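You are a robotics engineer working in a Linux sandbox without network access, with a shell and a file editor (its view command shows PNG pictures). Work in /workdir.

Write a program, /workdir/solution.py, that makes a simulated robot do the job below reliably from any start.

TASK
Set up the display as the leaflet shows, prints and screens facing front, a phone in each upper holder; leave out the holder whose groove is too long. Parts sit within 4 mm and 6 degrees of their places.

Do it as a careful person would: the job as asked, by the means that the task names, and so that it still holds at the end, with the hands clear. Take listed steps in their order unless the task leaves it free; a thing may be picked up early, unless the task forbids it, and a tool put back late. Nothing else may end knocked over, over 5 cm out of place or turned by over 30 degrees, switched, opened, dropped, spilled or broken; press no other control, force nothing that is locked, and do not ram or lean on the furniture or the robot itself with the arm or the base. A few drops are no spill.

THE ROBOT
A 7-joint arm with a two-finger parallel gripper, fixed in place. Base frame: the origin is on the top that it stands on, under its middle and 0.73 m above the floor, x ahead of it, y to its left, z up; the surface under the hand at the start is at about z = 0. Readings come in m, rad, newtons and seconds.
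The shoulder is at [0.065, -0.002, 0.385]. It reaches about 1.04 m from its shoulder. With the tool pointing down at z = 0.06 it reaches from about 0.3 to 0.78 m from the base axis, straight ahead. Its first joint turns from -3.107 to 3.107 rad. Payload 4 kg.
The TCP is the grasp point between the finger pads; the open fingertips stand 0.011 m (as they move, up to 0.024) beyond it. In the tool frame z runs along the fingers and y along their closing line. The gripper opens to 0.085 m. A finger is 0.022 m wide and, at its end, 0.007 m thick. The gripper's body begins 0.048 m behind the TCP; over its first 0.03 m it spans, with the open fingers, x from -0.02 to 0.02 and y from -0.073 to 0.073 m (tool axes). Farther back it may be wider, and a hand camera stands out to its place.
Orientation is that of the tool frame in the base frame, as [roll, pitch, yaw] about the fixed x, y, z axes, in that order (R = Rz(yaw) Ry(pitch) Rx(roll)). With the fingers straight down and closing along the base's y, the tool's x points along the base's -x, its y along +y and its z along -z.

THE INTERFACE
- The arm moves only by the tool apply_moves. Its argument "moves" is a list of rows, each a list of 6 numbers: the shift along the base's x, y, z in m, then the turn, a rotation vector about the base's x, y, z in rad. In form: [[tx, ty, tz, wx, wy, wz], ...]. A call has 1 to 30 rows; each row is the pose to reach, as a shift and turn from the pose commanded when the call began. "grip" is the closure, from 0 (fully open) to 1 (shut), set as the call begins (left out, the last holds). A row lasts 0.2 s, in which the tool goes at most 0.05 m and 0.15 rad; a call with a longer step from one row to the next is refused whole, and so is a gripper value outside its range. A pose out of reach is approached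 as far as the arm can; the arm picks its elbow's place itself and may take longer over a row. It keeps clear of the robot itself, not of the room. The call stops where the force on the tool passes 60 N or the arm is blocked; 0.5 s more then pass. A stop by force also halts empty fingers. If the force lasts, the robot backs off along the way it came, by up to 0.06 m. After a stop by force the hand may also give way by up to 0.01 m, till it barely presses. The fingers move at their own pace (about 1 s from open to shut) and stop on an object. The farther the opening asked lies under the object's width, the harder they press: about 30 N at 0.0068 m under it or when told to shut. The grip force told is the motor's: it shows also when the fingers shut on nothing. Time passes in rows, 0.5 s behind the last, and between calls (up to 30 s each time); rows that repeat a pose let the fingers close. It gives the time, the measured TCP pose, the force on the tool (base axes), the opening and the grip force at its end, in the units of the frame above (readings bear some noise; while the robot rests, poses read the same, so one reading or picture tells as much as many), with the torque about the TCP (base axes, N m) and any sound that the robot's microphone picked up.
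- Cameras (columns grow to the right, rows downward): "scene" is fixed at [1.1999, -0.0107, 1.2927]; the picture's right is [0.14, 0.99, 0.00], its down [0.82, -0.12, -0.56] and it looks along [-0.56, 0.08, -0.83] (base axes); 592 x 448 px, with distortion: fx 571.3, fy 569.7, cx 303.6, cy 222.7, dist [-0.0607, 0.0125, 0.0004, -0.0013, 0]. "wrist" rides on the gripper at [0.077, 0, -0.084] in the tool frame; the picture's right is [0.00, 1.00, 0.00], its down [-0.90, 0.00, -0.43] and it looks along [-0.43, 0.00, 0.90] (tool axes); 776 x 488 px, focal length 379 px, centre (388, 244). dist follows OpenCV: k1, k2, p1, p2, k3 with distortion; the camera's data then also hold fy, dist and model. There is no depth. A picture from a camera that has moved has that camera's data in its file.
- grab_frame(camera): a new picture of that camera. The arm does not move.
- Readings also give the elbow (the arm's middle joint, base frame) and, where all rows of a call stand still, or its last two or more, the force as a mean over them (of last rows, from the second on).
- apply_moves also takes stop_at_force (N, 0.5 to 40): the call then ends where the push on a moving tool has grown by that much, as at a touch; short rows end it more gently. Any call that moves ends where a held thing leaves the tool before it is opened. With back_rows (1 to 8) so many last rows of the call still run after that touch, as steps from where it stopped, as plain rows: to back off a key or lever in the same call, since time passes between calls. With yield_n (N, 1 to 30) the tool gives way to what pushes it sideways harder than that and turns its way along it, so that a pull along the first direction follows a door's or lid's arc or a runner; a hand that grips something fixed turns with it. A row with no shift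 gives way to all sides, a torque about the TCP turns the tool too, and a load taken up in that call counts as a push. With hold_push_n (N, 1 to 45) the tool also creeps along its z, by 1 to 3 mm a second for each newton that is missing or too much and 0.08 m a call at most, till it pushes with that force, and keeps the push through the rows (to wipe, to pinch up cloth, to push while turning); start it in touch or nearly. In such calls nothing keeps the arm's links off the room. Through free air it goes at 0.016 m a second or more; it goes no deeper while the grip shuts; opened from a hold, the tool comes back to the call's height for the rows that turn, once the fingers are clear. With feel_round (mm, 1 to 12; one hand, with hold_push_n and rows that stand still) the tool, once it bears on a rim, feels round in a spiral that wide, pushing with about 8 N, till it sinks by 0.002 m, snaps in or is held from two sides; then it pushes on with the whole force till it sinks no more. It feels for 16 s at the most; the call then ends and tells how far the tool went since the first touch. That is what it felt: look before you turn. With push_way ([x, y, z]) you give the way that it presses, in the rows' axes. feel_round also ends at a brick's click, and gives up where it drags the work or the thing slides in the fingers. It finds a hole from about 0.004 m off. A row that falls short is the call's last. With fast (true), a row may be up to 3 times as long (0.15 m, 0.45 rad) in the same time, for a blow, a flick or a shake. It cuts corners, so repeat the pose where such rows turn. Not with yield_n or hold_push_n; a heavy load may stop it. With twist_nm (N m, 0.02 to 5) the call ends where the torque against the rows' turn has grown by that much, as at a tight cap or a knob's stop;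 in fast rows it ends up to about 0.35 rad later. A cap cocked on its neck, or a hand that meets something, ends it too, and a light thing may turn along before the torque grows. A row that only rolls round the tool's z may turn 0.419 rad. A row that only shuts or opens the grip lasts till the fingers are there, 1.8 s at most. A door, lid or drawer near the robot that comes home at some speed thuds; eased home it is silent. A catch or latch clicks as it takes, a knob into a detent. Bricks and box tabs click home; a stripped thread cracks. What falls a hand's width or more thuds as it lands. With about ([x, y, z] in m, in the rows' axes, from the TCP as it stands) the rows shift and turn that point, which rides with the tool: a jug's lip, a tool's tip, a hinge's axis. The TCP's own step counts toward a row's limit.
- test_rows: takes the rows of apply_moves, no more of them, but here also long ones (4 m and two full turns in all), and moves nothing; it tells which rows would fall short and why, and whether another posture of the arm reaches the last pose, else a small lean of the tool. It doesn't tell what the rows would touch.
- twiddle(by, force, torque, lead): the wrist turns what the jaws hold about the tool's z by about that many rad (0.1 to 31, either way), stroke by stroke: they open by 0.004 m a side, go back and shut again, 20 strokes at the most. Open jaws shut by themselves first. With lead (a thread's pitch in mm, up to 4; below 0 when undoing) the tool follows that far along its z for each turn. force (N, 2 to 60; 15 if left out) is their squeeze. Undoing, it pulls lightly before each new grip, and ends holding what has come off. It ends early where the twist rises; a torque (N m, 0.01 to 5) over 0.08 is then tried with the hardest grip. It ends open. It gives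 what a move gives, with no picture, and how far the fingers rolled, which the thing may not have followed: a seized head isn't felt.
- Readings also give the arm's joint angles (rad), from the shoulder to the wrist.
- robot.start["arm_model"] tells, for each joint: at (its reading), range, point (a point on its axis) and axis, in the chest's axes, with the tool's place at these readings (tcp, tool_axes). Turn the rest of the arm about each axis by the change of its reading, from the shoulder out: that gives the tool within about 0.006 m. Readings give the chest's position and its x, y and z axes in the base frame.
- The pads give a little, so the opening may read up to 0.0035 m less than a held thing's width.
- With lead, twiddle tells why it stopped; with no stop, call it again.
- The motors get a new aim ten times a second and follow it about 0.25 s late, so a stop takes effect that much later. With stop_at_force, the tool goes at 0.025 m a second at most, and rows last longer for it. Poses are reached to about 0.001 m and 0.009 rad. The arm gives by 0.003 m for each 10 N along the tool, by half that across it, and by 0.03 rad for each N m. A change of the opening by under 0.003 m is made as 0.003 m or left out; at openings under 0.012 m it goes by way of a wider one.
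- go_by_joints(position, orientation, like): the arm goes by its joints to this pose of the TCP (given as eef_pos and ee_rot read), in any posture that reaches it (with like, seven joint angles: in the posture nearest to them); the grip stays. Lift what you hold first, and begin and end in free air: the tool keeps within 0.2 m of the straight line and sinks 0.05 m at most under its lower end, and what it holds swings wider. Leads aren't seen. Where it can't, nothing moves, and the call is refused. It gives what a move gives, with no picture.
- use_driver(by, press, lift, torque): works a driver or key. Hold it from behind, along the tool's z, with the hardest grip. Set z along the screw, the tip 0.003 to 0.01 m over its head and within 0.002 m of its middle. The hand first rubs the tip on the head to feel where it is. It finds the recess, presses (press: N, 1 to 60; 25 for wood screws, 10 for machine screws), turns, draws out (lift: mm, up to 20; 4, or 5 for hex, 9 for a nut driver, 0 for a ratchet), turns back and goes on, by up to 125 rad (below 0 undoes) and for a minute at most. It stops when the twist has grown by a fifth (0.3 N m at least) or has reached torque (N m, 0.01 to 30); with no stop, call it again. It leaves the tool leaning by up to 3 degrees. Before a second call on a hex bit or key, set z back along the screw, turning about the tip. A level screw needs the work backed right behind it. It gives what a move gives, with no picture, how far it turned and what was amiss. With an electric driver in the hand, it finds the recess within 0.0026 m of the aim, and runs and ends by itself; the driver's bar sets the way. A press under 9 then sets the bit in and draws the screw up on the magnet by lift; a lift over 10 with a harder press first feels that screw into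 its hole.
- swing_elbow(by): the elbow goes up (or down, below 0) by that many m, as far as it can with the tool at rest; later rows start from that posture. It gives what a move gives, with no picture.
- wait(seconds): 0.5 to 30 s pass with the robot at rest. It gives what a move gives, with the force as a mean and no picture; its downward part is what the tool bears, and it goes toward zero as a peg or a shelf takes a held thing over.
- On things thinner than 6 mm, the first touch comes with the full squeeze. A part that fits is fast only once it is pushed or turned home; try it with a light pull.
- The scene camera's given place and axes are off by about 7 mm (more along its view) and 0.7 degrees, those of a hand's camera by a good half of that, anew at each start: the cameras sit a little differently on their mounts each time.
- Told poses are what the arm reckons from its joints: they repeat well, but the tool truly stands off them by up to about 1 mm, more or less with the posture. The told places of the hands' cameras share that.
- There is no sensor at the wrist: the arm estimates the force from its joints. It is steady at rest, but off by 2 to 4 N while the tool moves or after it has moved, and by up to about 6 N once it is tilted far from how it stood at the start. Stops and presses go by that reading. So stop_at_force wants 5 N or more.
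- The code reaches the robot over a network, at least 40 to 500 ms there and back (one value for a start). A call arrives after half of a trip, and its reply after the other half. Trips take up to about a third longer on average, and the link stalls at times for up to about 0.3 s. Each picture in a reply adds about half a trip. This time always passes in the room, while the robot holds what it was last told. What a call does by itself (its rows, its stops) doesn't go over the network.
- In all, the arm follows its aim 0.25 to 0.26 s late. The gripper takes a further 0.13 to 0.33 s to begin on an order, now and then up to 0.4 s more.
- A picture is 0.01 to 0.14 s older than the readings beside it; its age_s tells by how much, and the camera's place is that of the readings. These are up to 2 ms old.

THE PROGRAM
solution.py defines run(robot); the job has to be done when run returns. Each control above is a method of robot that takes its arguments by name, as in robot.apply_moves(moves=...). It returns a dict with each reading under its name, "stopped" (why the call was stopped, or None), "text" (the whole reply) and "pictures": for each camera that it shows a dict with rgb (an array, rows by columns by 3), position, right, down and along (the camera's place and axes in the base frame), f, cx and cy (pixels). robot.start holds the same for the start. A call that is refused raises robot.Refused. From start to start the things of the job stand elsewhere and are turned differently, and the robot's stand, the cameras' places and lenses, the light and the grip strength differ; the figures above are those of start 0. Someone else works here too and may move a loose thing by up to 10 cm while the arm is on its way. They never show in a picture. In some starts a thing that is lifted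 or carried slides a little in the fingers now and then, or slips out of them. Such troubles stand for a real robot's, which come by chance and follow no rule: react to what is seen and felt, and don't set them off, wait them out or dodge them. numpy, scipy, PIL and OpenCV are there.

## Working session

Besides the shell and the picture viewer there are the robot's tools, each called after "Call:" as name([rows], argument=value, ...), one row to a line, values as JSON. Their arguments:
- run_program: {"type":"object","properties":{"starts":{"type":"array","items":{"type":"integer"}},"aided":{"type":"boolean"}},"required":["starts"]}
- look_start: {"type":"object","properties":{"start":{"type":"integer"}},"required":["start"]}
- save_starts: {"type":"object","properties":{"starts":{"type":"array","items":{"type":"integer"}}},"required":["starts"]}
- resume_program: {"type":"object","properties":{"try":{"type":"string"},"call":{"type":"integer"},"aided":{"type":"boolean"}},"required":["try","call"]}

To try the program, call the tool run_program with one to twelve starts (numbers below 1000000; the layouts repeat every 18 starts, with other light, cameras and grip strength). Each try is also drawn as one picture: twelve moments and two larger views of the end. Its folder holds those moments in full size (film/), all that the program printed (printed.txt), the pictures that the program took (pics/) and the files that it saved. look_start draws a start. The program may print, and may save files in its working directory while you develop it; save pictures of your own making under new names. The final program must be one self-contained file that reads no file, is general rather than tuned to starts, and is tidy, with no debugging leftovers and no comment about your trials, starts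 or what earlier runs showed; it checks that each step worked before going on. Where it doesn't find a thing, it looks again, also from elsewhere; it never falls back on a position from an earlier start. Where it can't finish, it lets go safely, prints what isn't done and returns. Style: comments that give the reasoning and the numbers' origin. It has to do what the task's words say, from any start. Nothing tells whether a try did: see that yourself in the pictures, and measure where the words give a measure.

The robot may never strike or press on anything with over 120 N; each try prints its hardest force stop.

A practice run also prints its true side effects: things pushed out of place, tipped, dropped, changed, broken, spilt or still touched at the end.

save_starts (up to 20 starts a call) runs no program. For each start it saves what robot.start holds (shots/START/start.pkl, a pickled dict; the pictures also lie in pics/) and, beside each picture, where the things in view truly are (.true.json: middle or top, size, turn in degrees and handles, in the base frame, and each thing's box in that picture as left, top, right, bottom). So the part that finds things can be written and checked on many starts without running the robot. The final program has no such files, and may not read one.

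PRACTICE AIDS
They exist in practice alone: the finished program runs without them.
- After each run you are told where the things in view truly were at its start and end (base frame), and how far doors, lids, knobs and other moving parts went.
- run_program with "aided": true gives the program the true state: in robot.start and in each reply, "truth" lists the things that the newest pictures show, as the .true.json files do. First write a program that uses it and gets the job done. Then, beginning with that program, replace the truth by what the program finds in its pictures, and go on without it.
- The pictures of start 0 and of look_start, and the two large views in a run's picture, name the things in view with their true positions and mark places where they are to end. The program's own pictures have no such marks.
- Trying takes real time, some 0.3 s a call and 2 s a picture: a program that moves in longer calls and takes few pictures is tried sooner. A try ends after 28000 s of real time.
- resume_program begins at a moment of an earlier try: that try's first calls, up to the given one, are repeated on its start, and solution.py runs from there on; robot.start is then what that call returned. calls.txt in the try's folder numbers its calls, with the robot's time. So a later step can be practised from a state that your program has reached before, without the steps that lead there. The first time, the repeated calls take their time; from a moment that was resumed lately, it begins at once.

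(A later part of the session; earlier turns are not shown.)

```bash
cd /workdir/dev; cat src/20_shapes.py src/40_arm.py
```

```text
# --------------------------------------------------------------------------------- shapes

# Kinds of edge: any change, dark to bright, a bright line, and the rim of a felt-lined pad.
ANY, STEP, LINE, FELT = range(4)


class Shape:
    """Convex solids, which hide things and get in the way, and the edges a camera sees."""

    def __init__(self):
        self.corners = []               # of each solid
        self.planes = []                # of each solid: outward normals and offsets
        self.edges = np.zeros((0, 8))   # samples: point, direction, kind, weight; none if it is rounded
        self.skin = np.zeros((0, 3))    # points all over the surface

    def prism(self, profile, left, right, spacing=5):
        """Adds a solid with a convex, anticlockwise profile in (y, z), from x = left to right."""
        profile = np.array(profile, float)
        sides = np.roll(profile, -1, 0) - profile
        normals = np.c_[np.zeros(len(sides)), sides[:, 1], -sides[:, 0]] / norm(sides, axis=1)[:, None]
        self.planes.append(np.r_[np.c_[normals, -(normals[:, 1:] * profile).sum(1)],
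                                 [[-1, 0, 0, left], [1, 0, 0, -right]]])
        self.corners.append(np.array([(x, y, z) for x in (left, right) for y, z in profile]))
        rim = np.concatenate([np.linspace(a, a + side, int(norm(side) / spacing) + 1, endpoint=False)
                              for a, side in zip(profile, sides)])
        rings = int(np.ptp(profile, axis=0).min() / 2 / spacing) + 1
        face = np.concatenate([rim + (rim.mean(0) - rim) * k / rings for k in range(1, rings + 1)])
        layers = [(x, rim) for x in np.linspace(left, right, int((right - left) / spacing) + 2)]
        self.skin = np.concatenate([self.skin] + [np.c_[np.full(len(points), x), points]
                                                  for x, points in layers + [(left, face), (right, face)]])
        return self

    def box(self, xs, ys, zs, spacing=5):
        (left, right), (front, back), (low, high) = sorted(xs), sorted(ys), sorted(zs)
        return self.prism([(front, low), (back, low), (back, high), (front, high)], left, right, spacing)

    def block(self, middle, size, spacing=5):
        """Adds a box that stands on the point `middle`."""
        (x, y, z), (width, depth, height) = middle, size
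        return self.box((x - width / 2, x + width / 2), (y - depth / 2, y + depth / 2), (z, z + height), spacing)

    def line(self, start, end, kind=ANY):
        """Adds an edge. A short one weighs as much as a long one, for it tells as much."""
        start, end = np.array(start, float), np.array(end, float)
        length = norm(end - start)
        count = int(np.clip(length / 2.5, min(7, max(1, length - 2)), 30))
        points = start + np.outer(np.arange(1, count + 1) / (count + 1), end - start)
        about = [*(end - start) / length, kind, 1 / max(count, 7)]
        self.edges = np.r_[self.edges, np.c_[points, np.tile(about, (count, 1))]]
        return self

    def outline(self, corners, kind=ANY):
        for start, end in zip(corners, corners[1:] + corners[:1]):
            self.line(start, end, kind)
        return self

    def rectangle(self, middle, size, kind=ANY):
        (x, y, z), (width, depth) = middle, size
        return self.outline([(x + i * width / 2, y + j * depth / 2, z)
                             for i, j in ((-1, -1), (1, -1), (1, 1), (-1, 1))], kind)

    def circle(self, middle, diameter, kind=ANY):
        return self.outline([np.add(middle, (diameter / 2 * np.cos(a), diameter / 2 * np.sin(a), 0))
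                             for a in np.radians(np.arange(0, 360, 30))], kind)

    def plate(self, size, inset=0):
        """Adds a box on the origin with its twelve edges, which show `inset` if they are rounded."""
        width, depth, height = np.subtract(size, 2 * inset)
        for i, j in product((-0.5, 0.5), repeat=2):
            self.line((i * width, j * depth, inset), (i * width, j * depth, inset + height))
        self.rectangle((0, 0, inset), (width, depth)).rectangle((0, 0, inset + height), (width, depth))
        return self.block((0, 0, inset), (width, depth, height))

    def printed(self, size, half_width, start, end, kind):
        """Adds a rectangle on a plate's front. For a STEP, start is below if it is dark inside."""
        return self.outline([(i * half_width, -size[1] / 2, z)
                             for i, z in ((-1, start), (1, start), (1, end), (-1, end))], kind)


# The kit's measures, taken from calibrated close pictures; the depths by touch.
BOARD_TOP = 12                          # the ware board, on which the parts are laid out
PLINTH_SIZE = (300, 245, 18)
SHELF_SIZE = (300, 118, 12)
SIGN_BLOCK = (92, 28, 22)               # on the shelf's middle; it carries the sign's slot
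RISER_SIZE = (12, 90, 78)
PEG = (8, 11)                           # diameter and height, on the riser's top
SIGN_SIZE = (80, 6, 100)
TILE_SIZE = (48, 6, 30)
PHONE_SIZE = (71, 10, 146)
HOLDER_WIDTH, HOLDER_LENGTH, LONG_HOLDER_LENGTH = 60, 74, 86
PAD = (64, 78)                          # a holder's place: a felt-lined recess
PLINTH_Y = 20                           # the plinth stands this far behind the board's middle
RISER_X, RISER_Y = 135, 63.5
LOWER_X, LOWER_PAD_Y, LOWER_TILE_Y = 60, -50, -108
UPPER_X, UPPER_PAD_Y, UPPER_TILE_Y = 85, 12, -46
PAD_DEPTH, TILE_DEPTH, RISER_DEPTH, SIGN_DEPTH = 3, 8, 13, 14
PLAY = 1                                # by which a slot is wider and longer than its part

# The racks that are fixed to the ware board, from the board's middle.
RISER_RACKS = [(-255, 100), (-197, 100)]
SIGN_RACK = (-227.5, 5)
TILE_RACKS = [(-267.5, -70), (-192.5, -70), (-267.5, -130), (-192.5, -130)]
PHONE_RACKS = [(240, 115), (355, 115)]


def deck(size, pad_x, pad_y, tile_y):
    """What plinth and shelf share: a board with two pads and a tile's slot before each."""
    top = size[2]
    shape = Shape().block((0, 0, 0), size, 8).rectangle((0, 0, top), size[:2])
    for side in (-1, 1):
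        shape.rectangle((side * pad_x, pad_y, top), PAD, FELT)
        shape.rectangle((side * pad_x, tile_y, top), np.add(TILE_SIZE[:2], PLAY), STEP)
    return shape


def plinth_shape():
    shape = deck(PLINTH_SIZE, LOWER_X, LOWER_PAD_Y, LOWER_TILE_Y)
    for side in (-1, 1):
        shape.rectangle((side * RISER_X, RISER_Y, PLINTH_SIZE[2]), np.add(RISER_SIZE[:2], PLAY), STEP)
    return shape


def shelf_shape():
    shape = deck(SHELF_SIZE, UPPER_X, UPPER_PAD_Y, UPPER_TILE_Y).block((0, 0, SHELF_SIZE[2]), SIGN_BLOCK)
    top = SHELF_SIZE[2] + SIGN_BLOCK[2]
    shape.rectangle((0, 0, top), SIGN_BLOCK[:2]).rectangle((0, 0, top), np.add(SIGN_SIZE[:2], PLAY), STEP)
    for side in (-1, 1):
        shape.circle((side * RISER_X, 0, SHELF_SIZE[2]), PEG[0] + PLAY, STEP)
    return shape


def riser_shape():
    return Shape().plate(RISER_SIZE, 0.1).block((0, 0, RISER_SIZE[2]), (PEG[0], PEG[0], PEG[1]))


def holder_shape(length):
    """A clay slab rolled up at both ends: 21 x 28 mm in front, 34 x 41 mm behind. Its outline
    lies 0.4 mm inside the bumps of its glaze."""
    shape, side, end = Shape(), HOLDER_WIDTH / 2 - 0.4, length / 2 - 0.4
    angles = np.radians(np.arange(0, 360, 22.5))
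    for middle, half_length, half_height in ((10.5 - end, 10.5, 13.8), (end - 17, 17, 20.2)):
        fullness = np.where(np.sin(angles) < 0, 0.78, 0.95)   # the rolls are squarer below
        y, z = (np.sign(v) * np.abs(v) ** fullness for v in (np.cos(angles), np.sin(angles)))
        shape.prism(np.c_[middle + half_length * y, half_height * (1 + z)], -side, side)
    return shape.box((-side, side), (10.5 - end, end - 17), (0, 4.5))


def room_shape():
    """From the plinth: the table, and a wedge that holds the leaflet behind the ware board."""
    return (Shape().block((0, 0, -BOARD_TOP - 50), (3000, 3000, 50), 1000)
            .prism([(155, -BOARD_TOP), (480, -BOARD_TOP), (480, 265), (350, 265)], -700, -50, 40))


def board_shape():
    """The ware board and its racks, with the origin on its top."""
    shape = Shape().block((0, 0, -BOARD_TOP), (880, 350, BOARD_TOP), 100).rectangle((0, 0, 0), (880, 350))
    for places, size in ((RISER_RACKS, (27, 105, 12)), ([SIGN_RACK], (95, 21, 30)),
                         (TILE_RACKS, (63, 20, 8)), (PHONE_RACKS, (86, 25, 30))):
        for x, y in places:
            shape.block((x, y, 0), size, 100)
    return shape


PLINTH, SHELF, RISER, BOARD = plinth_shape(), shelf_shape(), riser_shape(), board_shape()
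SIGN = Shape().plate(SIGN_SIZE, 0.2).printed(SIGN_SIZE, 35.9, 20.3, 95.7, LINE)       # its white border
TILE = Shape().plate(TILE_SIZE, 0.2).printed(TILE_SIZE, 18.35, 25.4, 13.6, STEP)      # its white label
PHONE = (Shape().plate(PHONE_SIZE, 0.5).printed(PHONE_SIZE, 33, 2.6, 143.4, STEP)     # its dark glass
         .printed(PHONE_SIZE, 29.9, 138.6, 7.2, STEP))                                # and its lit screen
ROOM = room_shape()
# The robot's mounting plate, with the arm's foot and a mast on it.
ROBOT = (Shape().box((-120, 120), (-130, 215), (0, 102), 20).block((65, 0, 100), (100, 100, 350), 40)
         .block((-60, 165, 100), (80, 80, 900), 40))
HOLDER, LONG_HOLDER = holder_shape(HOLDER_LENGTH), holder_shape(LONG_HOLDER_LENGTH)
FULL_OPENING = 85


def fingertip(opening):
    """How far the tips stand beyond the TCP: 24 shut, 11 open; they swing on 57 mm links."""
    return 24 - 57.2 + np.sqrt(57.2 ** 2 - (opening / 2 - 5.6) ** 2)


def hand_shape(opening, known={}):
    """The hand in the tool's frame. A rib doubles each finger's thickness just behind its tip."""
    opening = round(float(opening) * 2) / 2
    if opening not in known:
        half, tip, shape = opening / 2, fingertip(opening), Shape()
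        for side in (-1, 1):
            shape.box((-11, 11), (side * half, side * (half + 7)), (tip - 38, tip), 4)
            shape.box((-8, 8), (side * (half + 7), side * (half + 14)), (tip - 40, tip - 4), 4)
            shape.box((-15, 15), (side * half, side * min(half + 34, 73)), (-48, tip - 38), 6)
        shape.box((-20, 20), (-73, 73), (-90, -48), 7)
        shape.box((-36, 36), (-36, 36), (-150, -78), 10)     # the gripper's round base
        shape.box((-42, 42), (-42, 42), (-320, -150), 20)    # the wrist
        shape.box((-88, -42), (-50, 50), (-225, -165), 15)   # a housing on the wrist
        shape.box((40, 92), (-23, 23), (-125, -76), 7)       # the camera
        shape.box((-54, 40), (-20, 20), (-110, -83), 7)      # its bracket, which stands out behind
        known[opening] = shape
    return known[opening]


Solid = namedtuple("Solid", "planes corners middle radius")


def solids_of(shape, where):
    back, solids = inv(where), []
    for planes, corners in zip(shape.planes, shape.corners):
        corners = put(where, corners)
        middle = corners.mean(0)
        solids.append(Solid(planes @ back, corners, middle, norm(corners - middle, axis=1).max()))
    return solids


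def clearance(points, solids, enough=40):
    """The least distance of the points from the solids (never too much), up to `enough`."""
    least, low, high = enough, points.min(0), points.max(0)
    for planes, corners, _, _ in solids:
        if (corners.min(0) < high + least).all() and (corners.max(0) > low - least).all():
            least = min(least, (planes[:, :3] @ points.T + planes[:, 3:]).max(0).min())
    return least


def hidden(points, eye, solids):
    """Which points the solids hide from the eye. A solid doesn't hide its own surface."""
    result = np.zeros(len(points), bool)
    for planes, *_ in solids:
        start = planes[:, :3] @ eye + planes[:, 3] + 0.3
        rate = (points - eye) @ planes[:, :3].T
        rate[np.abs(rate) < 1e-9] = 1e-9
        crossing = -start / rate
        enters = np.where(rate < 0, crossing, 0).max(1)
        leaves = np.where(rate > 0, crossing, 1).min(1)
        result |= (enters < np.minimum(leaves, 1)) & (enters > 0)
    return result


# ------------------------------------------------------------------------------------ arm

class Arm:
    """Moves the hand by rows, and keeps track of where it is and of how the wrist is wound."""

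    def __init__(self, robot):
        self.robot = robot
        self.read(robot.start)
        self.aim = self.at                      # where the last command should bring the hand
        model = robot.start["arm_model"]
        chest = np.array(robot.start["chest position"])
        shoulder, elbow, wrist, tcp = ((np.array(point) + chest) * 1000
                                       for point in (*model["point"][1::2], model["tcp"]))
        self.shoulder = shoulder
        self.upper_arm, self.forearm, self.hand = norm(elbow - shoulder), norm(wrist - elbow), norm(tcp - wrist)
        bend = model["range"][3][1]
        # Fully folded, with 5 mm more for the joints' offsets to the side.
        self.least_reach = 5 + np.sqrt(self.upper_arm ** 2 + self.forearm ** 2
                                       + 2 * self.upper_arm * self.forearm * np.cos(bend))
        self.most_reach = self.upper_arm + self.forearm - 12        # with the elbow still a little bent
        self.mount, self.balance = TOLD_MOUNT, np.ones(3)

    def read(self, reply):
        self.at = np.eye(4)
        self.at[:3, :3] = Rotation.from_euler("xyz", reply["ee_rot"]).as_matrix()
        self.at[:3, 3] = np.array(reply["eef_pos"]) * 1000
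        self.opening = reply["width"] * 1000
        self.force = np.array(reply["force"])
        self.joints = np.degrees(reply["joint angles"])
        self.stopped = reply["stopped"]

    def polar(self, tool):
        """Azimuth and radius of the wrist, the TCP's height, the hand's lean and its spin.

        Lean and spin count from the radial direction; at spin 0 the camera is on the far
        side and the last joint in the middle of its range.
        """
        wrist = tool[:3, 3] - self.hand * tool[:3, 2] - self.shoulder
        azimuth = np.degrees(np.arctan2(wrist[1], wrist[0]))
        local = pose(turn=(0, 0, -azimuth)) @ tool
        axis = np.cross((0, 0, 1), -local[:3, 2])
        lean = axis / max(norm(axis), 1e-9) * (180 - tilt_of(local))
        return np.array([azimuth, norm(wrist[:2]), tool[2, 3], *lean[:2], heading_of(pose(turn=-lean) @ local)])

    def from_polar(self, azimuth, radius, height, lean_x, lean_y, spin):
        tool = pose(turn=(0, 0, azimuth)) @ pose((radius, 0, 0), (lean_x, lean_y, 0)) @ pointing_down(spin)
        tool[:3, 3] += self.shoulder + self.hand * tool[:3, 2]
        tool[2, 3] = height
        return tool

    def ease(self, tool):
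        """How well the arm reaches the pose: the margin, in mm, to being folded or stretched."""
        reach = norm(tool[:3, 3] - self.hand * tool[:3, 2] - self.shoulder)
        return min(reach - self.least_reach, self.most_reach - reach)

    def in_reach(self, tool):
        """The pose, shifted to or from the shoulder's axis as far as the arm needs."""
        polar, height = self.polar(tool), (tool[:3, 3] - self.hand * tool[:3, 2] - self.shoulder)[2]
        polar[1] = np.clip(polar[1], *np.sqrt(np.maximum(np.square([self.least_reach, self.most_reach]) - height ** 2, 0)))
        return self.from_polar(*polar)

    def arc(self, start, end, bulge=0):
        """Poses round the shoulder from start to end; the wrist turns the way that unwinds it."""
        first, last = self.polar(start), self.polar(end)
        q = self.joints
        heading = q[0] - q[2] * np.cos(np.radians(q[1])) - q[4] * np.cos(np.radians(q[1] + q[3])) + q[6]
        wound = heading - self.polar(self.at)[0]
        if abs(first[5]) > 100:
            first[5] = wound + wrapped(first[5] - wound)
        if abs(last[5]) > 170 and abs(first[5]) > 100:
            last[5] = first[5] + wrapped(last[5] - first[5])
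        change = np.abs(last - first)
        length = np.radians(change[0]) * max(first[1], last[1]) + change[1] + change[2] + np.pi * bulge
        count = int(max(length / 25, (change[0] + change[3] + change[4] + change[5]) / 6)) + 1
        return [self.from_polar(*(first + (last - first) * share + (0, bulge * np.sin(np.pi * share), 0, 0, 0, 0)))
                for share in np.arange(1, count + 1) / count]

    @staticmethod
    def straight(start, end, step=25, angle_step=5):
        distance, angle = apart(start, end)
        count = int(max(distance / step, angle / angle_step)) + 1
        turn = twist(inv(start) @ end)[3:]
        poses = [start @ pose(turn=turn * k / count) for k in range(1, count + 1)]
        for k, each in enumerate(poses, 1):
            each[:3, 3] = start[:3, 3] + (end[:3, 3] - start[:3, 3]) * k / count
        return poses

    def rows(self, poses):
        """The poses as shifts and turns from the aim; the turns run on past half a circle."""
        rows, last = [], np.zeros(3)
        for each in poses:
            turn = Rotation.from_matrix(each[:3, :3] @ self.aim[:3, :3].T).as_rotvec()
            other = turn * (1 - 2 * np.pi / max(norm(turn), 1e-9))
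            last = min(turn, other, key=lambda vector: norm(vector - last))
            rows.append([float(value) for value in (*(each[:3, 3] - self.aim[:3, 3]) / 1000, *last)])
        return rows

    def follow(self, poses, opening=None, touching=False, **options):
        """Runs through the poses. Returns whether it got to the last one.

        In free air, half of the remaining error is put down to the arm's sag and lag, and
        is made up for in the next move.
        """
        if opening is not None:
            options["grip"] = float(np.clip(1 - opening / FULL_OPENING, 0, 1))
        # A row may be 50 mm and 8.6 degrees long.
        poses = [each for pair in zip([self.aim] + poses, poses) for each in self.straight(*pair, 48, 8)]
        for first in range(0, len(poses), 26):
            chunk = poses[first:first + 26]
            self.read(self.robot.apply_moves(moves=self.rows(chunk), **options))
            self.aim = chunk[-1]
            distance, angle = apart(self.aim, self.at)
            if self.stopped or distance > 4 or angle > 2.5:
                self.aim = self.at
                return False
            # The elbow drifts aside as the hand spins. Down there the forearm might sweep the display.
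            if not touching and "stop_at_force" not in options and (np.abs(self.joints[1:3]) > (55, 30)).all():
                self.read(self.robot.swing_elbow(by=0.3))
                note('swung', self.joints, twist(inv(self.aim) @ self.at)) #DBG
        if not touching:
            self.aim = self.aim @ untwist(twist(inv(self.aim) @ self.at) / 2)
        return True

    def go(self, end, step=25, **options):
        return self.follow(self.straight(self.aim, end, step), **options)

    def rise(self, height):
        self.follow([self.in_reach(tool) for tool in self.straight(self.aim, at_least(self.aim, height))])

    def unwind(self, height):
        """Goes up, and there into the posture with the elbow on top and the arm untwisted."""
        self.rise(height + 50)                  # the hand may sink that far on the way
        azimuth, *_, spin = self.polar(self.aim)
        note('unwind', self.joints) #DBG
        with suppress(self.robot.Refused):      # then nothing has moved
            self.read(self.robot.go_by_joints(position=(self.aim[:3, 3] / 1000).tolist(),
                                              orientation=Rotation.from_matrix(self.aim[:3, :3]).as_euler("xyz").tolist(),
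                                              like=np.radians((azimuth, 0, 0, 100, 0, 70, spin)).tolist()))
            self.aim = self.at
        note('unwound', self.joints) #DBG

    def grip(self, opening):
        """Sets the opening and waits for the fingers, which take up to 1.8 s."""
        self.follow([self.aim], opening=opening, touching=True)
        for _ in range(3):
            before = self.opening
            self.follow([self.aim], touching=True)
            if abs(self.opening - before) < 0.3:
                break

    def look(self):
        picture = self.robot.grab_frame(camera="wrist")["pictures"]["wrist"]
        return View(picture, self.opening, self.mount, self.balance)

    def viewpoint(self, target, distance, heading, pitch=0):
        """The hand's pose that shows the target a little above the picture's middle, clear of
        the fingers. With a pitch of 25 degrees the camera looks straight down."""
        tool = pointing_down(heading) @ pose(turn=(0, pitch, 0))
        camera = tool @ self.mount
        tool[:3, 3] = target - put(camera, (0, -0.17 * distance, distance))
        return tool
```

```bash
cd /workdir/dev; cat src/30_vision.py
```

```text
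# --------------------------------------------------------------------------------- vision

# The camera's told place on the tool (x to the picture's right, y down, z along the view).
TOLD_MOUNT = pose((77, 0, -85), (0, -25.5, 0)) @ pose(turn=(0, 0, 90))


class View:
    """A picture of the hand's camera, with the pose and opening of the hand that took it."""

    def __init__(self, picture, opening, mount, balance=(1, 1, 1)):
        self.rgb = cv2.GaussianBlur(picture["rgb"].astype(np.float32), (0, 0), 0.6) * np.float32(balance)
        self.focal, self.centre = picture["f"], np.array([picture["cx"], picture["cy"]])
        told = np.eye(4)
        axes = np.column_stack([picture["right"], picture["down"], picture["along"]])
        told[:3, :3] = Rotation.from_matrix(axes).as_matrix()
        told[:3, 3] = np.array(picture["position"]) * 1000
        self.tool = told @ inv(TOLD_MOUNT)
        self.camera = self.tool @ mount
        self.fingers = solids_of(hand_shape(opening), self.tool)[:6]
        self.strengths, self.glazes, self.wood, self.load = {}, {}, [], []

    def project(self, points):
        """Pixels of points in the base frame; what is behind the camera lands far outside."""
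        local = put(inv(self.camera), points)
        return self.focal * local[..., :2] / np.maximum(local[..., 2:], 1) + self.centre

    def shows(self, pixels, border=6):
        return ((pixels > border) & (pixels < np.array(self.rgb.shape[1::-1]) - 1 - border)).all(-1)

    def cover(self, solids, grow=0):
        """The pixels that the solids cover."""
        mask = np.zeros(self.rgb.shape[:2], np.uint8)
        for solid in solids:
            pixels = np.clip(self.project(solid.corners), -20000, 20000)
            cv2.fillConvexPoly(mask, cv2.convexHull(np.round(pixels * 16).astype(np.int32)), 1, shift=4)
        return cv2.dilate(mask, np.ones((2 * grow + 1,) * 2, np.uint8)) > 0

    def image(self, glaze):
        """What edges are sought in: the picture, or its likeness to a holder's glaze."""
        return np.dstack([self.glaze(glaze) * 40 + 100] * 3) if glaze else self.rgb

    def edge_strengths(self, glaze):
        """For each of eight directions, how clear an edge is at each pixel (0 to 1)."""
        if glaze not in self.strengths:
            smooth = cv2.GaussianBlur(self.image(glaze), (0, 0), 1.0)
            level = cv2.blur(smooth.mean(2), (9, 9)) + (150 if glaze else 25)
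            dx, dy = (cv2.Sobel(smooth, cv2.CV_32F, i, 1 - i) / 8 for i in (1, 0))
            xx, xy, yy = (dx * dx).sum(2), (dx * dy).sum(2), (dy * dy).sum(2)
            self.strengths[glaze] = []
            for angle in np.arange(8) * np.pi / 8:
                c, s = np.float32(np.cos(angle)), np.float32(np.sin(angle))
                across = np.sqrt(np.abs(c * c * xx + 2 * c * s * xy + s * s * yy))
                along = np.sqrt(np.abs(s * s * xx - 2 * c * s * xy + c * c * yy))
                self.strengths[glaze].append(np.tanh(np.maximum(across - along, 0) / level * 16))
        return self.strengths[glaze]

    def glaze(self, colour):
        """How much each pixel looks like the colour: from -1 on wood over 0 on grey to 1.

        Ratios of the channels don't change with shade. Grey and all kinds of wood lie on one
        line in them; yellow is on one side of it, red and purple are on the other.
        """
        if colour not in self.glazes:
            level = np.log(self.rgb + 6)
            red, blue = level[..., 0] - level[..., 1], level[..., 2] - level[..., 1]
            aside, grey = red + 0.58 * blue, np.tanh((0.11 - np.hypot(red, blue)) / 0.04)
            if colour == "white":
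                lit = level[..., 1] - np.percentile(level[::4, ::4, 1], 85) + 0.9    # felt is darker
                likeness = np.minimum(grey, np.tanh(lit / 0.15))
                likeness[~self.cover(self.wood) & (likeness > 0)] *= 0.1             # the table is grey too
                likeness = cv2.morphologyEx(likeness, cv2.MORPH_OPEN, np.ones((3, 3), np.uint8))
            else:
                margin = {"yellow": np.minimum(-aside - 0.07, red + 0.03), "red": np.minimum(aside - 0.2, 0.12 - blue),
                          "purple": np.minimum(aside - 0.2, blue - 0.05)}[colour]
                likeness = np.maximum(np.tanh(margin / 0.06), (grey - 1) / 2)        # glare is grey
            self.glazes[colour] = cv2.morphologyEx(likeness, cv2.MORPH_CLOSE, np.ones((5, 5), np.uint8))
        return self.glazes[colour]


class Samples(namedtuple("Samples", "points pixels normals kinds weights")):
    """Points of a shape in its own frame, and where and which way they lie in a picture."""

    def only(self, chosen):
        return Samples(*(column[chosen] for column in self))


def edge_samples(view, shape, where):
    points = put(where, shape.edges[:, :3])
    pixels = view.project(points)
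    along = view.project(put(where, shape.edges[:, :3] + shape.edges[:, 3:6])) - pixels
    length = norm(along, axis=1)
    normals = np.c_[-along[:, 1], along[:, 0]] / np.maximum(length, 0.25)[:, None]
    # Where a pad's wall faces the camera, the felt's edge and the rim can't be told apart.
    wall = ((pixels - view.project(points - (0, 0, PAD_DEPTH))) * normals).sum(1)
    seen = view.shows(pixels) & (length > 0.25) & ((shape.edges[:, 6] != FELT) | (wall < 0.8))
    seen[seen] = ~hidden(points[seen], view.camera[:3, 3], solids_of(shape, where))
    return Samples(shape.edges[:, :3], pixels, normals, *shape.edges[:, 6:].T).only(seen)


def outline_samples(view, shape, where):
    points, normals = [], []
    for corners in shape.corners:
        pixels = view.project(put(where, corners)).astype(np.float32)
        ring = cv2.convexHull(pixels, returnPoints=False)[:, 0]
        for start, end in zip(ring, np.roll(ring, -1)):
            side = pixels[end] - pixels[start]
            count = int(min(norm(side) / 4 + 0.7, 25))
            for share in (np.arange(count) + 0.5) / max(count, 1):
                points.append(corners[start] + share * (corners[end] - corners[start]))
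                normals.append(np.array([-side[1], side[0]]) / norm(side))
    points, normals = np.reshape(points, (-1, 3)), np.reshape(normals, (-1, 2))
    pixels = view.project(put(where, points))
    seen = view.shows(pixels)
    beside = np.round(pixels[seen] - 2.5 * normals[seen]).astype(int)
    seen[seen] = ~view.cover(solids_of(shape, where))[beside[:, 1], beside[:, 0]]
    return Samples(points, pixels, normals, np.full(len(points), STEP), np.ones(len(points))).only(seen)


def visible(view, part, where, others):
    """The samples of the part's edges, or of a holder's outline, that nothing hides."""
    samples = (outline_samples if part.glaze else edge_samples)(view, part.shape, where)
    return samples.only(~hidden(put(where, samples.points), view.camera[:3, 3], view.fingers + view.load + others))


def crowded(pixels, normals, limit=3.0):
    """Which samples have a second edge so close beside them that the two blur into one."""
    offset = pixels[None] - pixels[:, None]
    across = np.abs((offset * normals[:, None]).sum(2))
    return ((across > 0.4) & (across < limit) & (norm(offset, axis=2) < 9)
            & (np.abs(normals @ normals.T) > 0.95)).any(1)


def snap(image, pixels, normals, kinds, reach):
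    """How far along each normal the clearest edge of its kind lies, and whether there is one."""
    step, span = 0.25, 3
    offsets = np.arange(-reach - 3, reach + 3.01, step)
    tangents = np.c_[normals[:, 1], -normals[:, 0]]
    profile = 0
    for shift in (-1.5, -0.5, 0.5, 1.5):
        at = (pixels + shift * tangents)[:, None] + offsets[:, None] * normals[:, None]
        profile = profile + cv2.remap(image, at.astype(np.float32), None, cv2.INTER_CUBIC,
                                      borderMode=cv2.BORDER_REPLICATE) / 4
    # Wood is bright in red and green; felt and shade are not, even where they glare.
    bright = profile[..., :2].sum(2) * 0.8

    def at(values, shift):
        return values[:, 11 + shift:len(offsets) - 11 + shift]

    rise = at(bright, span) - at(bright, -span)
    ridge = at(bright, 0) - (at(bright, 10) + at(bright, -10)) / 2
    change = norm(at(profile, span) - at(profile, -span), axis=2)
    strength = np.choose(kinds.astype(int)[:, None], [change, rise, ridge, rise])
    offsets = offsets[11:-11]
    peak = (strength[:, 1:-1] >= strength[:, :-2]) & (strength[:, 1:-1] >= strength[:, 2:])
    nearness = 1 - 0.5 * (offsets[1:-1] / reach) ** 2
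    index = (strength[:, 1:-1] * peak * nearness).argmax(1) + 1
    rows = np.arange(len(index))
    before, top, after = (strength[rows, index + k] for k in (-1, 0, 1))
    between = np.clip((before - after) / np.minimum(2 * (before - 2 * top + after), -1e-6), -1, 1)
    return offsets[index] + step * between, peak[rows, index - 1] & (top > 1.5 + 0.04 * profile.mean((1, 2)))


def match(view, part, where, others, reach):
    """The part's samples that are found in the picture, at their pixels there, and all tried."""
    tried = visible(view, part, where, others)
    if not part.glaze:
        tried = tried.only(~crowded(tried.pixels, tried.normals))
    if not len(tried.points):
        return tried, tried
    shift, found = snap(view.image(part.glaze), tried.pixels, tried.normals, tried.kinds, reach)
    return tried._replace(pixels=tried.pixels + shift[:, None] * tried.normals).only(found), tried


def slopes(view, frame, points, pixels, normals):
    """The matched points' misses in pixels, and how a twist in `frame` changes them."""
    to_camera = inv(view.camera) @ frame
    local = put(to_camera, points)
    flat = local[:, :2] / local[:, 2:]
    misses = ((view.focal * flat + view.centre - pixels) * normals).sum(1)
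    pull = np.c_[normals, -(normals * flat).sum(1)] * view.focal / local[:, 2:] @ to_camera[:3, :3]
    return misses, np.c_[pull, np.radians(np.cross(points, pull))]


Fit = namedtuple("Fit", "offset share count")


def refine(views, frames, part, guess, others, spread, start=np.zeros(6), reaches=(4, 2.5, 1.5)):
    """Fits the part to the views, in each of which it stands near `frame @ guess`.

    The frame is the hand for a held part, and the expected pose for one that stands.
    `spread` tells how far the part may be off along and about the frame's axes.
    Gives the twist found, the share of the edges that agree with it, and their samples' number.
    """
    spread, offset = np.maximum(spread, 1e-3), np.array(start, float)
    if part.glaze:                                  # its bumps are up to 1 mm high
        distance = norm((frames[0] @ guess - views[0].camera)[:3, 3])
        reaches = np.multiply(reaches, 1 + 0.7 * views[0].focal / distance)
    for reach in reaches:
        found, tried = zip(*[match(view, part, frame @ untwist(offset) @ guess, others, reach)
                             for view, frame in zip(views, frames)])
        if sum(len(each.points) for each in found) < 8:
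            return Fit(offset, 0, 0)
        for _ in range(4):
            parts = [slopes(view, frame @ untwist(offset), put(guess, each.points), each.pixels, each.normals)
                     for view, frame, each in zip(views, frames, found)]
            misses, rates = (np.concatenate(column) for column in zip(*parts))
            # Seen from near, the drawing's own error of 0.15 mm outweighs the picture's.
            weight = 1 / (1 + (misses / (reach / 3.5)) ** 2) / (0.5 + 0.25 * (rates[:, :3] ** 2).sum(1))
            step = np.linalg.solve(rates.T * weight @ rates + np.diag(spread ** -2.0),
                                   -rates.T @ (weight * misses) - offset / spread ** 2)
            offset = twist(untwist(offset) @ untwist(step))
    found, tried = (np.concatenate([each.weights for each in column]) for column in (found, tried))
    agree = np.abs(misses + rates @ step) < reach * 0.5 + 0.15 * norm(rates[:, :3], axis=1)
    return Fit(offset, found[agree].sum() / tried.sum(), len(tried))


def lattice(spans, steps):
    """All twists within the spans, at these steps."""
    return np.array(list(product(*[np.arange(-(span // step), span // step + 0.5) * step
                                   for span, step in zip(spans, steps)])))


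def search(view, frame, part, guess, others, twists, slack=2, keep=3):
    """The twists at which the part's edges lie best on the picture's, within `slack` pixels."""
    samples = visible(view, part, frame @ guess, others)
    if len(samples.points) < 8:
        return []
    samples = samples.only(np.searchsorted(np.cumsum(samples.weights) / samples.weights.sum(), np.arange(0.005, 1, 0.01)))
    points = put(guess, samples.points)
    direction = np.round(np.arctan2(*samples.normals.T[::-1]) / np.pi * 8).astype(int) % 8
    kernel = np.ones((2 * slack + 1,) * 2, np.uint8)
    maps = np.array([cv2.blur(cv2.dilate(each, kernel), (3, 3)) for each in view.edge_strengths(part.glaze)])
    turns = Rotation.from_rotvec(np.radians(twists[:, 3:])).as_matrix()
    pixels = view.project(put(frame, points @ turns.transpose(0, 2, 1) + twists[:, None, :3]))
    inside = view.shows(pixels, 1)
    column, row = np.where(inside[..., None], pixels + 0.5, 0).astype(int).transpose(2, 0, 1)
    score = np.where(inside, maps[direction, row, column], 0.3).mean(1)
    best = []
    for _ in range(keep):
        index = score.argmax()
        best.append(twists[index])
        score[norm(pixels - pixels[index], axis=2).mean(1) < 2 * slack] = -1
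    return best


def fit(views, frames, part, guess, others, near, far, twists, margin):
    """The fit near the guess, unless one at another of the twists is better by the margin."""
    best = refine(views, frames, part, guess, others, near)
    needed = best.share + margin
    if needed < 1:
        for start in search(views[-1], frames[-1], part, guess, others, twists, keep=4):
            if (other := refine(views, frames, part, guess, others, far, start)).share > needed:
                best, needed = other, other.share
    return best


def calibrate(views, part, poses):
    """The camera's true place on the tool, and the plinth's pose, from views of the plinth.

    `poses` are the plinth's as fitted to each view alone. The views are taken with the hand
    turned different ways, so they agree only with the true mount. Each view may also be off
    by the arm's own error, about 0.5 mm and 0.05 degrees.
    """
    matches = [match(view, part, where, [], 2)[0][:3] for view, where in zip(views, poses)]
    mount = inv(views[0].tool) @ views[0].camera
    plinth = pose((*poses[0][:2, 3], BOARD_TOP), (0, 0, heading_of(poses[0])))
    spread = np.r_[[8] * 3, [1] * 3, 50, 50, 0.2, 0.02, 0.02, 10, ([0.5] * 3 + [0.05] * 3) * len(views)]
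    offset = np.zeros(len(spread))
    for scale in (50, 10, 2, 0.6, 0.6, 0.6):
        normal, pull = np.diag(spread ** -2.0), -offset / spread ** 2
        where = plinth @ untwist(offset[6:12])
        for k, (view, (points, pixels, normals)) in enumerate(zip(views, matches)):
            own = slice(12 + 6 * k, 18 + 6 * k)
            view.camera = view.tool @ untwist(offset[own]) @ mount @ untwist(offset[:6])
            rates = np.zeros((len(points), len(spread)))
            misses, rates[:, 6:12] = slopes(view, where, points, pixels, normals)
            for columns, frame in ((slice(0, 6), view.camera), (own, view.tool)):
                rates[:, columns] = -slopes(view, frame, put(inv(frame) @ where, points), pixels, normals)[1]
            weight = 1 / (1 + (misses / scale) ** 2)
            normal += rates.T * weight @ rates
            pull -= rates.T @ (weight * misses)
        offset += np.linalg.solve(normal, pull)
    mount = mount @ untwist(offset[:6])
    for view in views:
        view.camera = view.tool @ mount
    return mount, plinth @ untwist(offset[6:12])


def from_above(view, image, height, middle, size, scale):
    """The image as a map of the plane z = height round `middle`, and where it is known."""
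    steps = (np.arange(size) - (size - 1) / 2) * scale
    x, y = np.meshgrid(middle[0] + steps, middle[1] + steps)
    pixels = view.project(np.dstack([x, y, np.full_like(x, height)])).astype(np.float32)
    free = np.ones(image.shape[:2], np.float32)
    free[int(image.shape[0] * 0.6):] = 0                      # the fingers' part of the picture
    free[:int(image.shape[0] * 0.8), int(view.centre[0] - 100):int(view.centre[0] + 100)] = 1
    return (cv2.remap(image, pixels, None, cv2.INTER_LINEAR),
            cv2.remap(free, pixels, None, cv2.INTER_NEAREST) > 0, np.dstack([x, y]))


def spot_deck(view, size, pad_x, pad_y, count=3):
    """Likely poses of the plinth or the shelf: orange wood with two grey pads at their distance."""
    scale, top = 4, BOARD_TOP + size[2]
    smooth = cv2.GaussianBlur(view.rgb, (0, 0), 1.5)
    warmth = (smooth[..., 0] - smooth[..., 2]) / (smooth[..., 0] + smooth[..., 2] + 60)
    eye, along = view.camera[:3, 3], view.camera[:3, 2]
    warmth, known, places = from_above(view, warmth, top, eye + along * (top - eye[2]) / along[2], 300, scale)
    warmth[~known] = np.median(warmth[known])
    half = 42
    x, y = np.meshgrid(*[np.arange(-half, half + 1.0) * scale] * 2)
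    found = []
    for heading in range(0, 360, 4):
        u, v = put(pose(turn=(0, 0, -heading)), np.dstack([x, y, 0 * x])).transpose(2, 0, 1)[:2]
        wood = (np.abs(u) < size[0] / 2) & (np.abs(v) < size[1] / 2)
        pads = (np.abs(np.abs(u) - pad_x) < PAD[0] / 2) & (np.abs(v - pad_y) < PAD[1] / 2)
        rim = wood & (np.abs(np.abs(u) - pad_x) < PAD[0] / 2 + 25) & (np.abs(v - pad_y) < PAD[1] / 2 + 25) & ~pads
        # Each pad has to stand out by itself, so the weaker of the two counts.
        score = np.minimum(*[cv2.filter2D(warmth, -1, np.float32((rim & side) / (rim & side).sum()
                                                                 - (pads & side) / (pads & side).sum()))
                             for side in (u < 0, u > 0)])
        row, column = np.unravel_index(score.argmax(), score.shape)
        found.append((score[row, column], pose((*places[row, column], BOARD_TOP), (0, 0, heading))))
    best = []
    for _, where in sorted(found, key=lambda entry: -entry[0]):
        if all(apart(where, other)[0] > 30 or apart(where, other)[1] > 15 for other in best):
            best.append(where)
    return best[:count]


def spot_colour(views, colour, middle, level, count=3):
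    """Likely places of holders on this level: where all views that show a spot see the colour."""
    scale, total, weight = 4, 0, 0.3
    for view in views:
        likeness, known, places = from_above(view, view.glaze(colour), level + 20, middle, 300, scale)
        total, weight = total + likeness * known, weight + known
    score = cv2.GaussianBlur(np.float32(total / weight), (0, 0), 15 / scale)
    found = []
    while len(found) < count and score.max() > 0.2:
        place = places[np.unravel_index(score.argmax(), score.shape)]
        found.append(pose((*place, level)))
        score[norm(places - place, axis=2) < 50] = -1
    return found


def evidence(view, colour, where, others):
    """The likeness to the colour, but 0 where the fingers or other things are in front."""
    eye = view.camera[:3, 3]
    nearer = [solid for solid in others
              if solid.radius < 120 and norm(solid.middle - eye) < norm(where[:3, 3] - eye) - 30]
    return view.glaze(colour) * ~view.cover(view.fingers + nearer, 2)


def search_outline(views, colour, shape, guesses, others, span=18):
    """For each guess, the shift along the table at which the shape covers most of the colour."""
    shifts = lattice((span, span, 0), (2, 2, 1))
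    maps = [cv2.copyMakeBorder(evidence(view, colour, guesses[0], others), *[80] * 4, cv2.BORDER_CONSTANT)
            for view in views]
    found = []
    for guess in guesses:
        solids, score = solids_of(shape, guess), np.zeros(len(shifts))
        middle = np.mean([solid.middle for solid in solids], axis=0)
        for view, likeness in zip(views, maps):
            cover = view.cover(solids).astype(np.uint8)
            x, y, width, height = cv2.boundingRect(cover)
            if width:
                sums = cv2.matchTemplate(likeness[y:y + height + 160, x:x + width + 160],
                                         np.float32(cover[y:y + height, x:x + width]), cv2.TM_CCORR)
                column, row = np.clip(view.project(middle + shifts) - view.project(middle) + 80.5, 0, 160).astype(int).T
                score += sums[row, column]
        found.append((score.max(), pose(shifts[score.argmax()]) @ guess))
    return [where for _, where in sorted(found, key=lambda entry: -entry[0])]


def covered(views, colour, shape, where, others):
    """The sum of the evidence under the shape, and the number of pixels that bear on it."""
    values = np.concatenate([evidence(view, colour, where, others)[view.cover(solids_of(shape, where))]
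                             for view in views])
    return values.sum(), np.count_nonzero(values)
```

View /workdir/runs/040_start102/pics/045_wrist.png

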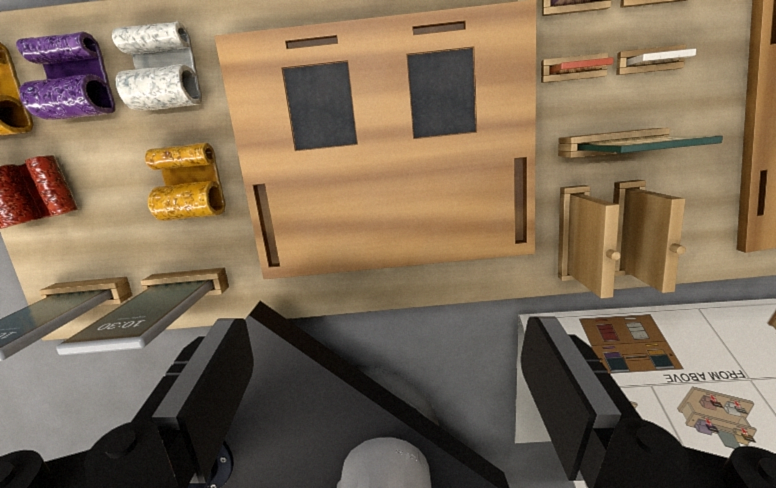

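```bash
cd /workdir/runs/040_start102; ls pics | grep png | tr '\n' ' '; grep -n "fit riser\|TROUBLE\|held\|grasp\|gripped" notes.txt | head -30; sed -n 28,50p calls.txt | cut -c1-150
```

```text
000_scene.png 000_wrist.png 006_wrist.png 010_wrist.png 014_wrist.png 017_wrist.png 021_wrist.png 024_wrist.png 027_wrist.png 030_wrist.png 034_wrist.png 045_wrist.png 048_wrist.png 055_wrist.png 060_wrist.png 063_wrist.png 065_wrist.png 069_wrist.png 072_wrist.png 074_wrist.png 078_wrist.png 080_wrist.png 083_wrist.png 086_wrist.png 088_wrist.png 090_wrist.png 094_wrist.png 096_wrist.png 098_wrist.png 102_wrist.png 104_wrist.png 106_wrist.png 110_wrist.png 112_wrist.png 114_wrist.png 118_wrist.png 120_wrist.png 122_wrist.png 124_wrist.png 128_wrist.png 130_wrist.png 132_wrist.png 136_wrist.png 138_wrist.png 140_wrist.png 143_wrist.png 145_wrist.png 147_wrist.png 151_wrist.png 153_wrist.png 155_wrist.png 159_wrist.png 161_wrist.png 163_wrist.png 25:33 grasp riser 0.00 [0.00 0.00 74.0] -90.00 0.00
26:35 fit riser [-0.46 0.66 -0.02 -0.05 -0.08 0.13] 0.95 120
27:39 gripped 12.00 [-1.60 0.80 -0.70] [-0.39 -0.26 0.15 0.29 -0.23 0.03]
28:41 held riser [0.39 -0.03 -0.02 -0.16 0.06 0.05] 0.92 136
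29:42 STOP stopped in row 6: the held thing left the tool; the commanded pose is now the measured one
30:43 TROUBLE riser it slipped out of the fingers
31:49 fit riser [-0.36 0.17 -0.07 0.11 -0.21 -0.44] 0.25 519
32:49 fit riser [4.70 -6.05 -0.99 -0.63 -0.16 3.33] 0.56 188
41:56 fit riser [0.91 0.80 -0.06 0.04 0.08 0.91] 0.29 390
42:56 fit riser [-4.74 5.99 -3.53 -0.36 -0.22 11.8] 0.36 296
50:63 fit riser [-0.95 1.09 -0.05 -0.09 0.38 -0.81] 0.29 516
51:63 fit riser [9.39 10.7 -2.44 0.65 -0.80 2.82] 0.28 387
62:69 fit riser [1.32 10.6 2.08 0.43 -0.63 -6.71] 0.25 457
63:69 fit riser [11.2 9.25 -1.18 0.32 -0.28 -5.89] 0.59 77
67:76 fit riser [-0.29 0.74 -0.07 0.15 0.27 1.66] 0.24 493
68:76 fit riser [0.47 2.20 0.02 0.44 -0.03 0.67] 0.38 453
78:83 fit riser [-2.38 -0.83 -0.04 0.04 0.19 -0.62] 0.23 461
79:83 fit riser [10.8 -13.3 -3.70 -2.98 -0.07 -3.11] 0.56 270
88:83 TROUBLE giveup riser
89:90 fit riser [0.05 -0.02 -0.03 0.14 -0.45 -0.04] 0.28 519
90:90 fit riser [1.74 -5.52 -0.62 -0.27 0.19 0.16] 0.63 188
99:90 grasp riser 0.00 [0.00 0.00 74.0] -90.00 0.00
100:93 fit riser [1.24 0.28 0.01 0.03 0.02 -0.11] 0.33 127
101:93 TROUBLE riser it is not where it was
102:99 fit riser [-9.87 -9.38 -0.07 -0.82 0.41 -0.92] 0.36 431
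103:99 fit riser [6.53 9.72 3.65 0.82 0.15 4.40] 0.29 516
112:106 fit riser [-0.05 0.10 0.04 -0.02 -0.18 0.34] 0.16 503
113:106 fit riser [0.32 -0.71 -0.01 0.04 0.09 2.18] 0.12 592
124:113 fit riser [1.81 0.31 0.03 0.10 0.01 2.41] 0.18 428
125:113 fit riser [3.20 -7.55 -3.80 0.37 -0.21 -2.37] 0.24 320
28 82.2 s apply_moves
29 86.5 s apply_moves
30 87.6 s apply_moves
31 89.8 s apply_moves
32 94.1 s apply_moves
33 94.3 s grab_frame
34 100.5 s apply_moves
35 100.7 s grab_frame
36 101.7 s apply_moves
37 104.4 s apply_moves
38 106.0 s apply_moves
39 106.9 s apply_moves
40 109.0 s apply_moves
41 109.2 s grab_frame
42 111.3 s apply_moves
43 112.6 s apply_moves
44 116.5 s apply_moves
45 116.8 s grab_frame
46 121.0 s apply_moves
47 121.2 s grab_frame
48 125.5 s apply_moves
49 125.7 s grab_frame
50 142.4 s apply_moves
```

View /workdir/runs/040_start102/film.png

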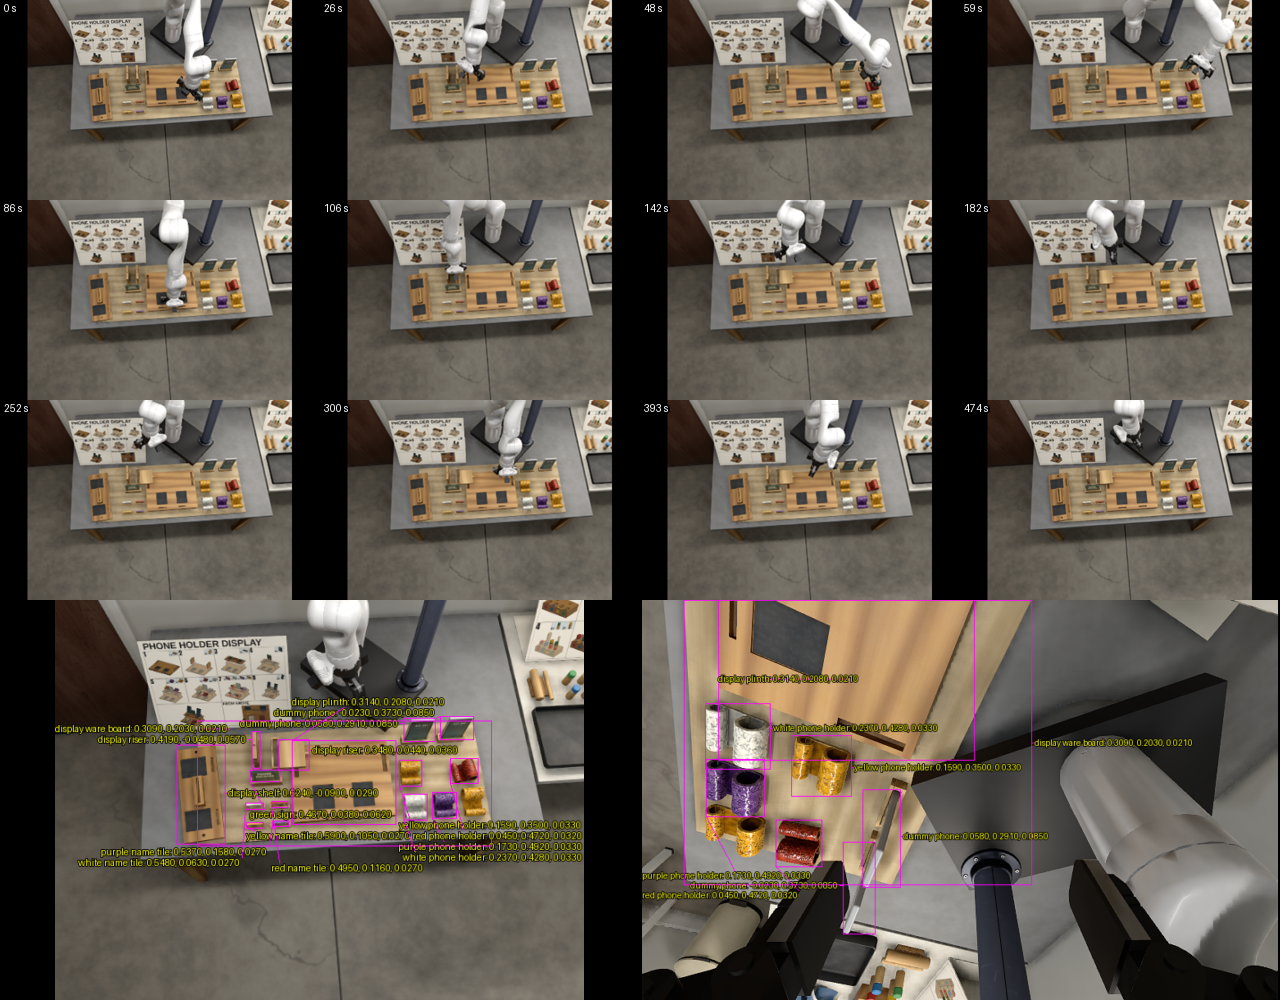

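```bash
cd /workdir/runs; for d in $(ls -d 0*); do if grep -q "slipped out" $d/printed.txt 2>/dev/null; then echo "$d: $(grep 'slipped out' $d/printed.txt | cut -d: -f1 | tr '\n' ',') => $(tail -1 $d/printed.txt | cut -c1-70)"; fi; done; ls -d 0* | wc -l; for d in $(ls -d 0*); do n=$(wc -l < $d/calls.txt); if [ $n -gt 250 ]; then echo $d; fi; done | wc -l; cat /workdir/dev/events.py; cat /workdir/dev/hook.py
```

```text
016_start4: yellow holder, => done
024_start12: riser, => 
033_start53: purple holder,purple holder, => Not in place: purple holder, phone, phone.
034_start21: yellow holder, => The display is set up.
035_start71: shelf,white holder, => The display is set up.
040_start102: riser, => Not in place: riser, riser, shelf, sign, yellow holder, purple holder,
040_start105: phone, => The display is set up.
040_start106: shelf,yellow holder, => The display is set up.
91
50
"""events.py runs...: what the truth shows: things that moved on their own, slid or fell"""
from lib import *
for run in sys.argv[1:]:
    log=load(run); known=[]; tool=None; print('==',run,len(log))
    for i,(n,k,r) in enumerate(log):
        if 'ee_rot' in r:
            tool=np.eye(4); tool[:3,:3]=Rotation.from_euler('xyz',r['ee_rot']).as_matrix(); tool[:3,3]=np.array(r['eef_pos'])*1e3; gf=r['grip_force']; w=r['width']*1e3
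        for t in r.get('truth') or []:
            p=np.array(t['centre'])*1e3; c=[o for o in known if o['name']==t['name'] and o['i']<i]
            if t['name'] in ('display riser','dummy phone') and sum(o['name']==t['name'] for o in known)<2 and (not c or norm(c[0]['p']-p)>20) : c=[]
            rel=put(inv(tool),p); held=gf>10 and norm(rel)<90
            if not c: known.append(dict(name=t['name'],p=p,yaw=t['yaw'],tilt=t['tilt'],i=i,rel=rel,gf=gf,near=norm(rel))); continue
            o=min(c,key=lambda o:min(norm(o['p']-p),norm(o['rel']-rel) if o['gf']>10 and o['near']<90 else 1e9))
            moved=norm(o['p']-p)>2.5 or abs(wrapped(o['yaw']-t['yaw']))>2.5 or abs(o['tilt']-t['tilt'])>2.5
            if moved:
                if o['gf']>10 and o['near']<90:
                    if norm(rel-o['rel'])>2.2: print(' ',i,'IN HAND',t['name'],(rel-o['rel']).round(1),'w',round(w,1),'z',p[2],'tilt',o['tilt'],t['tilt'])
                else: print(' ',i,'MOVED',t['name'],o['p'],o['yaw'],o['tilt'],'->',p,t['yaw'],t['tilt'],'hand at',round(o['near']),round(norm(rel)))
            o.update(p=p,yaw=t['yaw'],tilt=t['tilt'],i=i,rel=rel,gf=gf,near=norm(rel))
import pickle as _pickle, time as _time, traceback as _tb
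class _Recorder:
    def __init__(s, robot):
        s._r=robot; s.start=robot.start; s.Refused=robot.Refused; s.log=[('start',{},s._slim(robot.start))]; s.truth={}
    def _slim(s,r):
        r=dict(r)
        if r.get('pictures'):
            r['pictures']={c:dict(p,rgb=cv2.imencode('.png',p['rgb'])[1]) for c,p in r['pictures'].items()}
        return r
    def __getattr__(s,name):
        def call(**kw):
            try: r=getattr(s._r,name)(**kw)
            except s.Refused as e:
                s.log.append((name,kw,{'refused':str(e)})); note('REFUSED',str(e)[:200]); raise
            s.log.append((name,kw,s._slim(r)))
            if r.get('stopped') and 'as much as was asked' not in r['stopped']: note('STOP',r['stopped'][:200])
            for l in r.get('text','').split('\n'):
                if 'sound' in l or 'hear' in l: note('SOUND',l[:150])
            if 'elbow' in r and r['elbow'][2]<.5: note('LOW ELBOW',np.degrees(r['joint angles']))
            return r
        return call
_run=run
def run(robot):
    global RECORDER
    rec=RECORDER=_Recorder(robot); NOTES.clear(); CALLS[0]=lambda:len(rec.log)-1
    np.set_printoptions(suppress=True,precision=2,linewidth=200)
    try: _run(rec)
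    except Exception: print(_tb.format_exc()[-500:])
    finally:
        _pickle.dump(rec.log,open('rec.pkl','wb')); open('notes.txt','w').write('\n'.join(NOTES)+'\n')bash: 002_start1/calls.txt: No such file or directory
bash: [: -gt: unary operator expected
```

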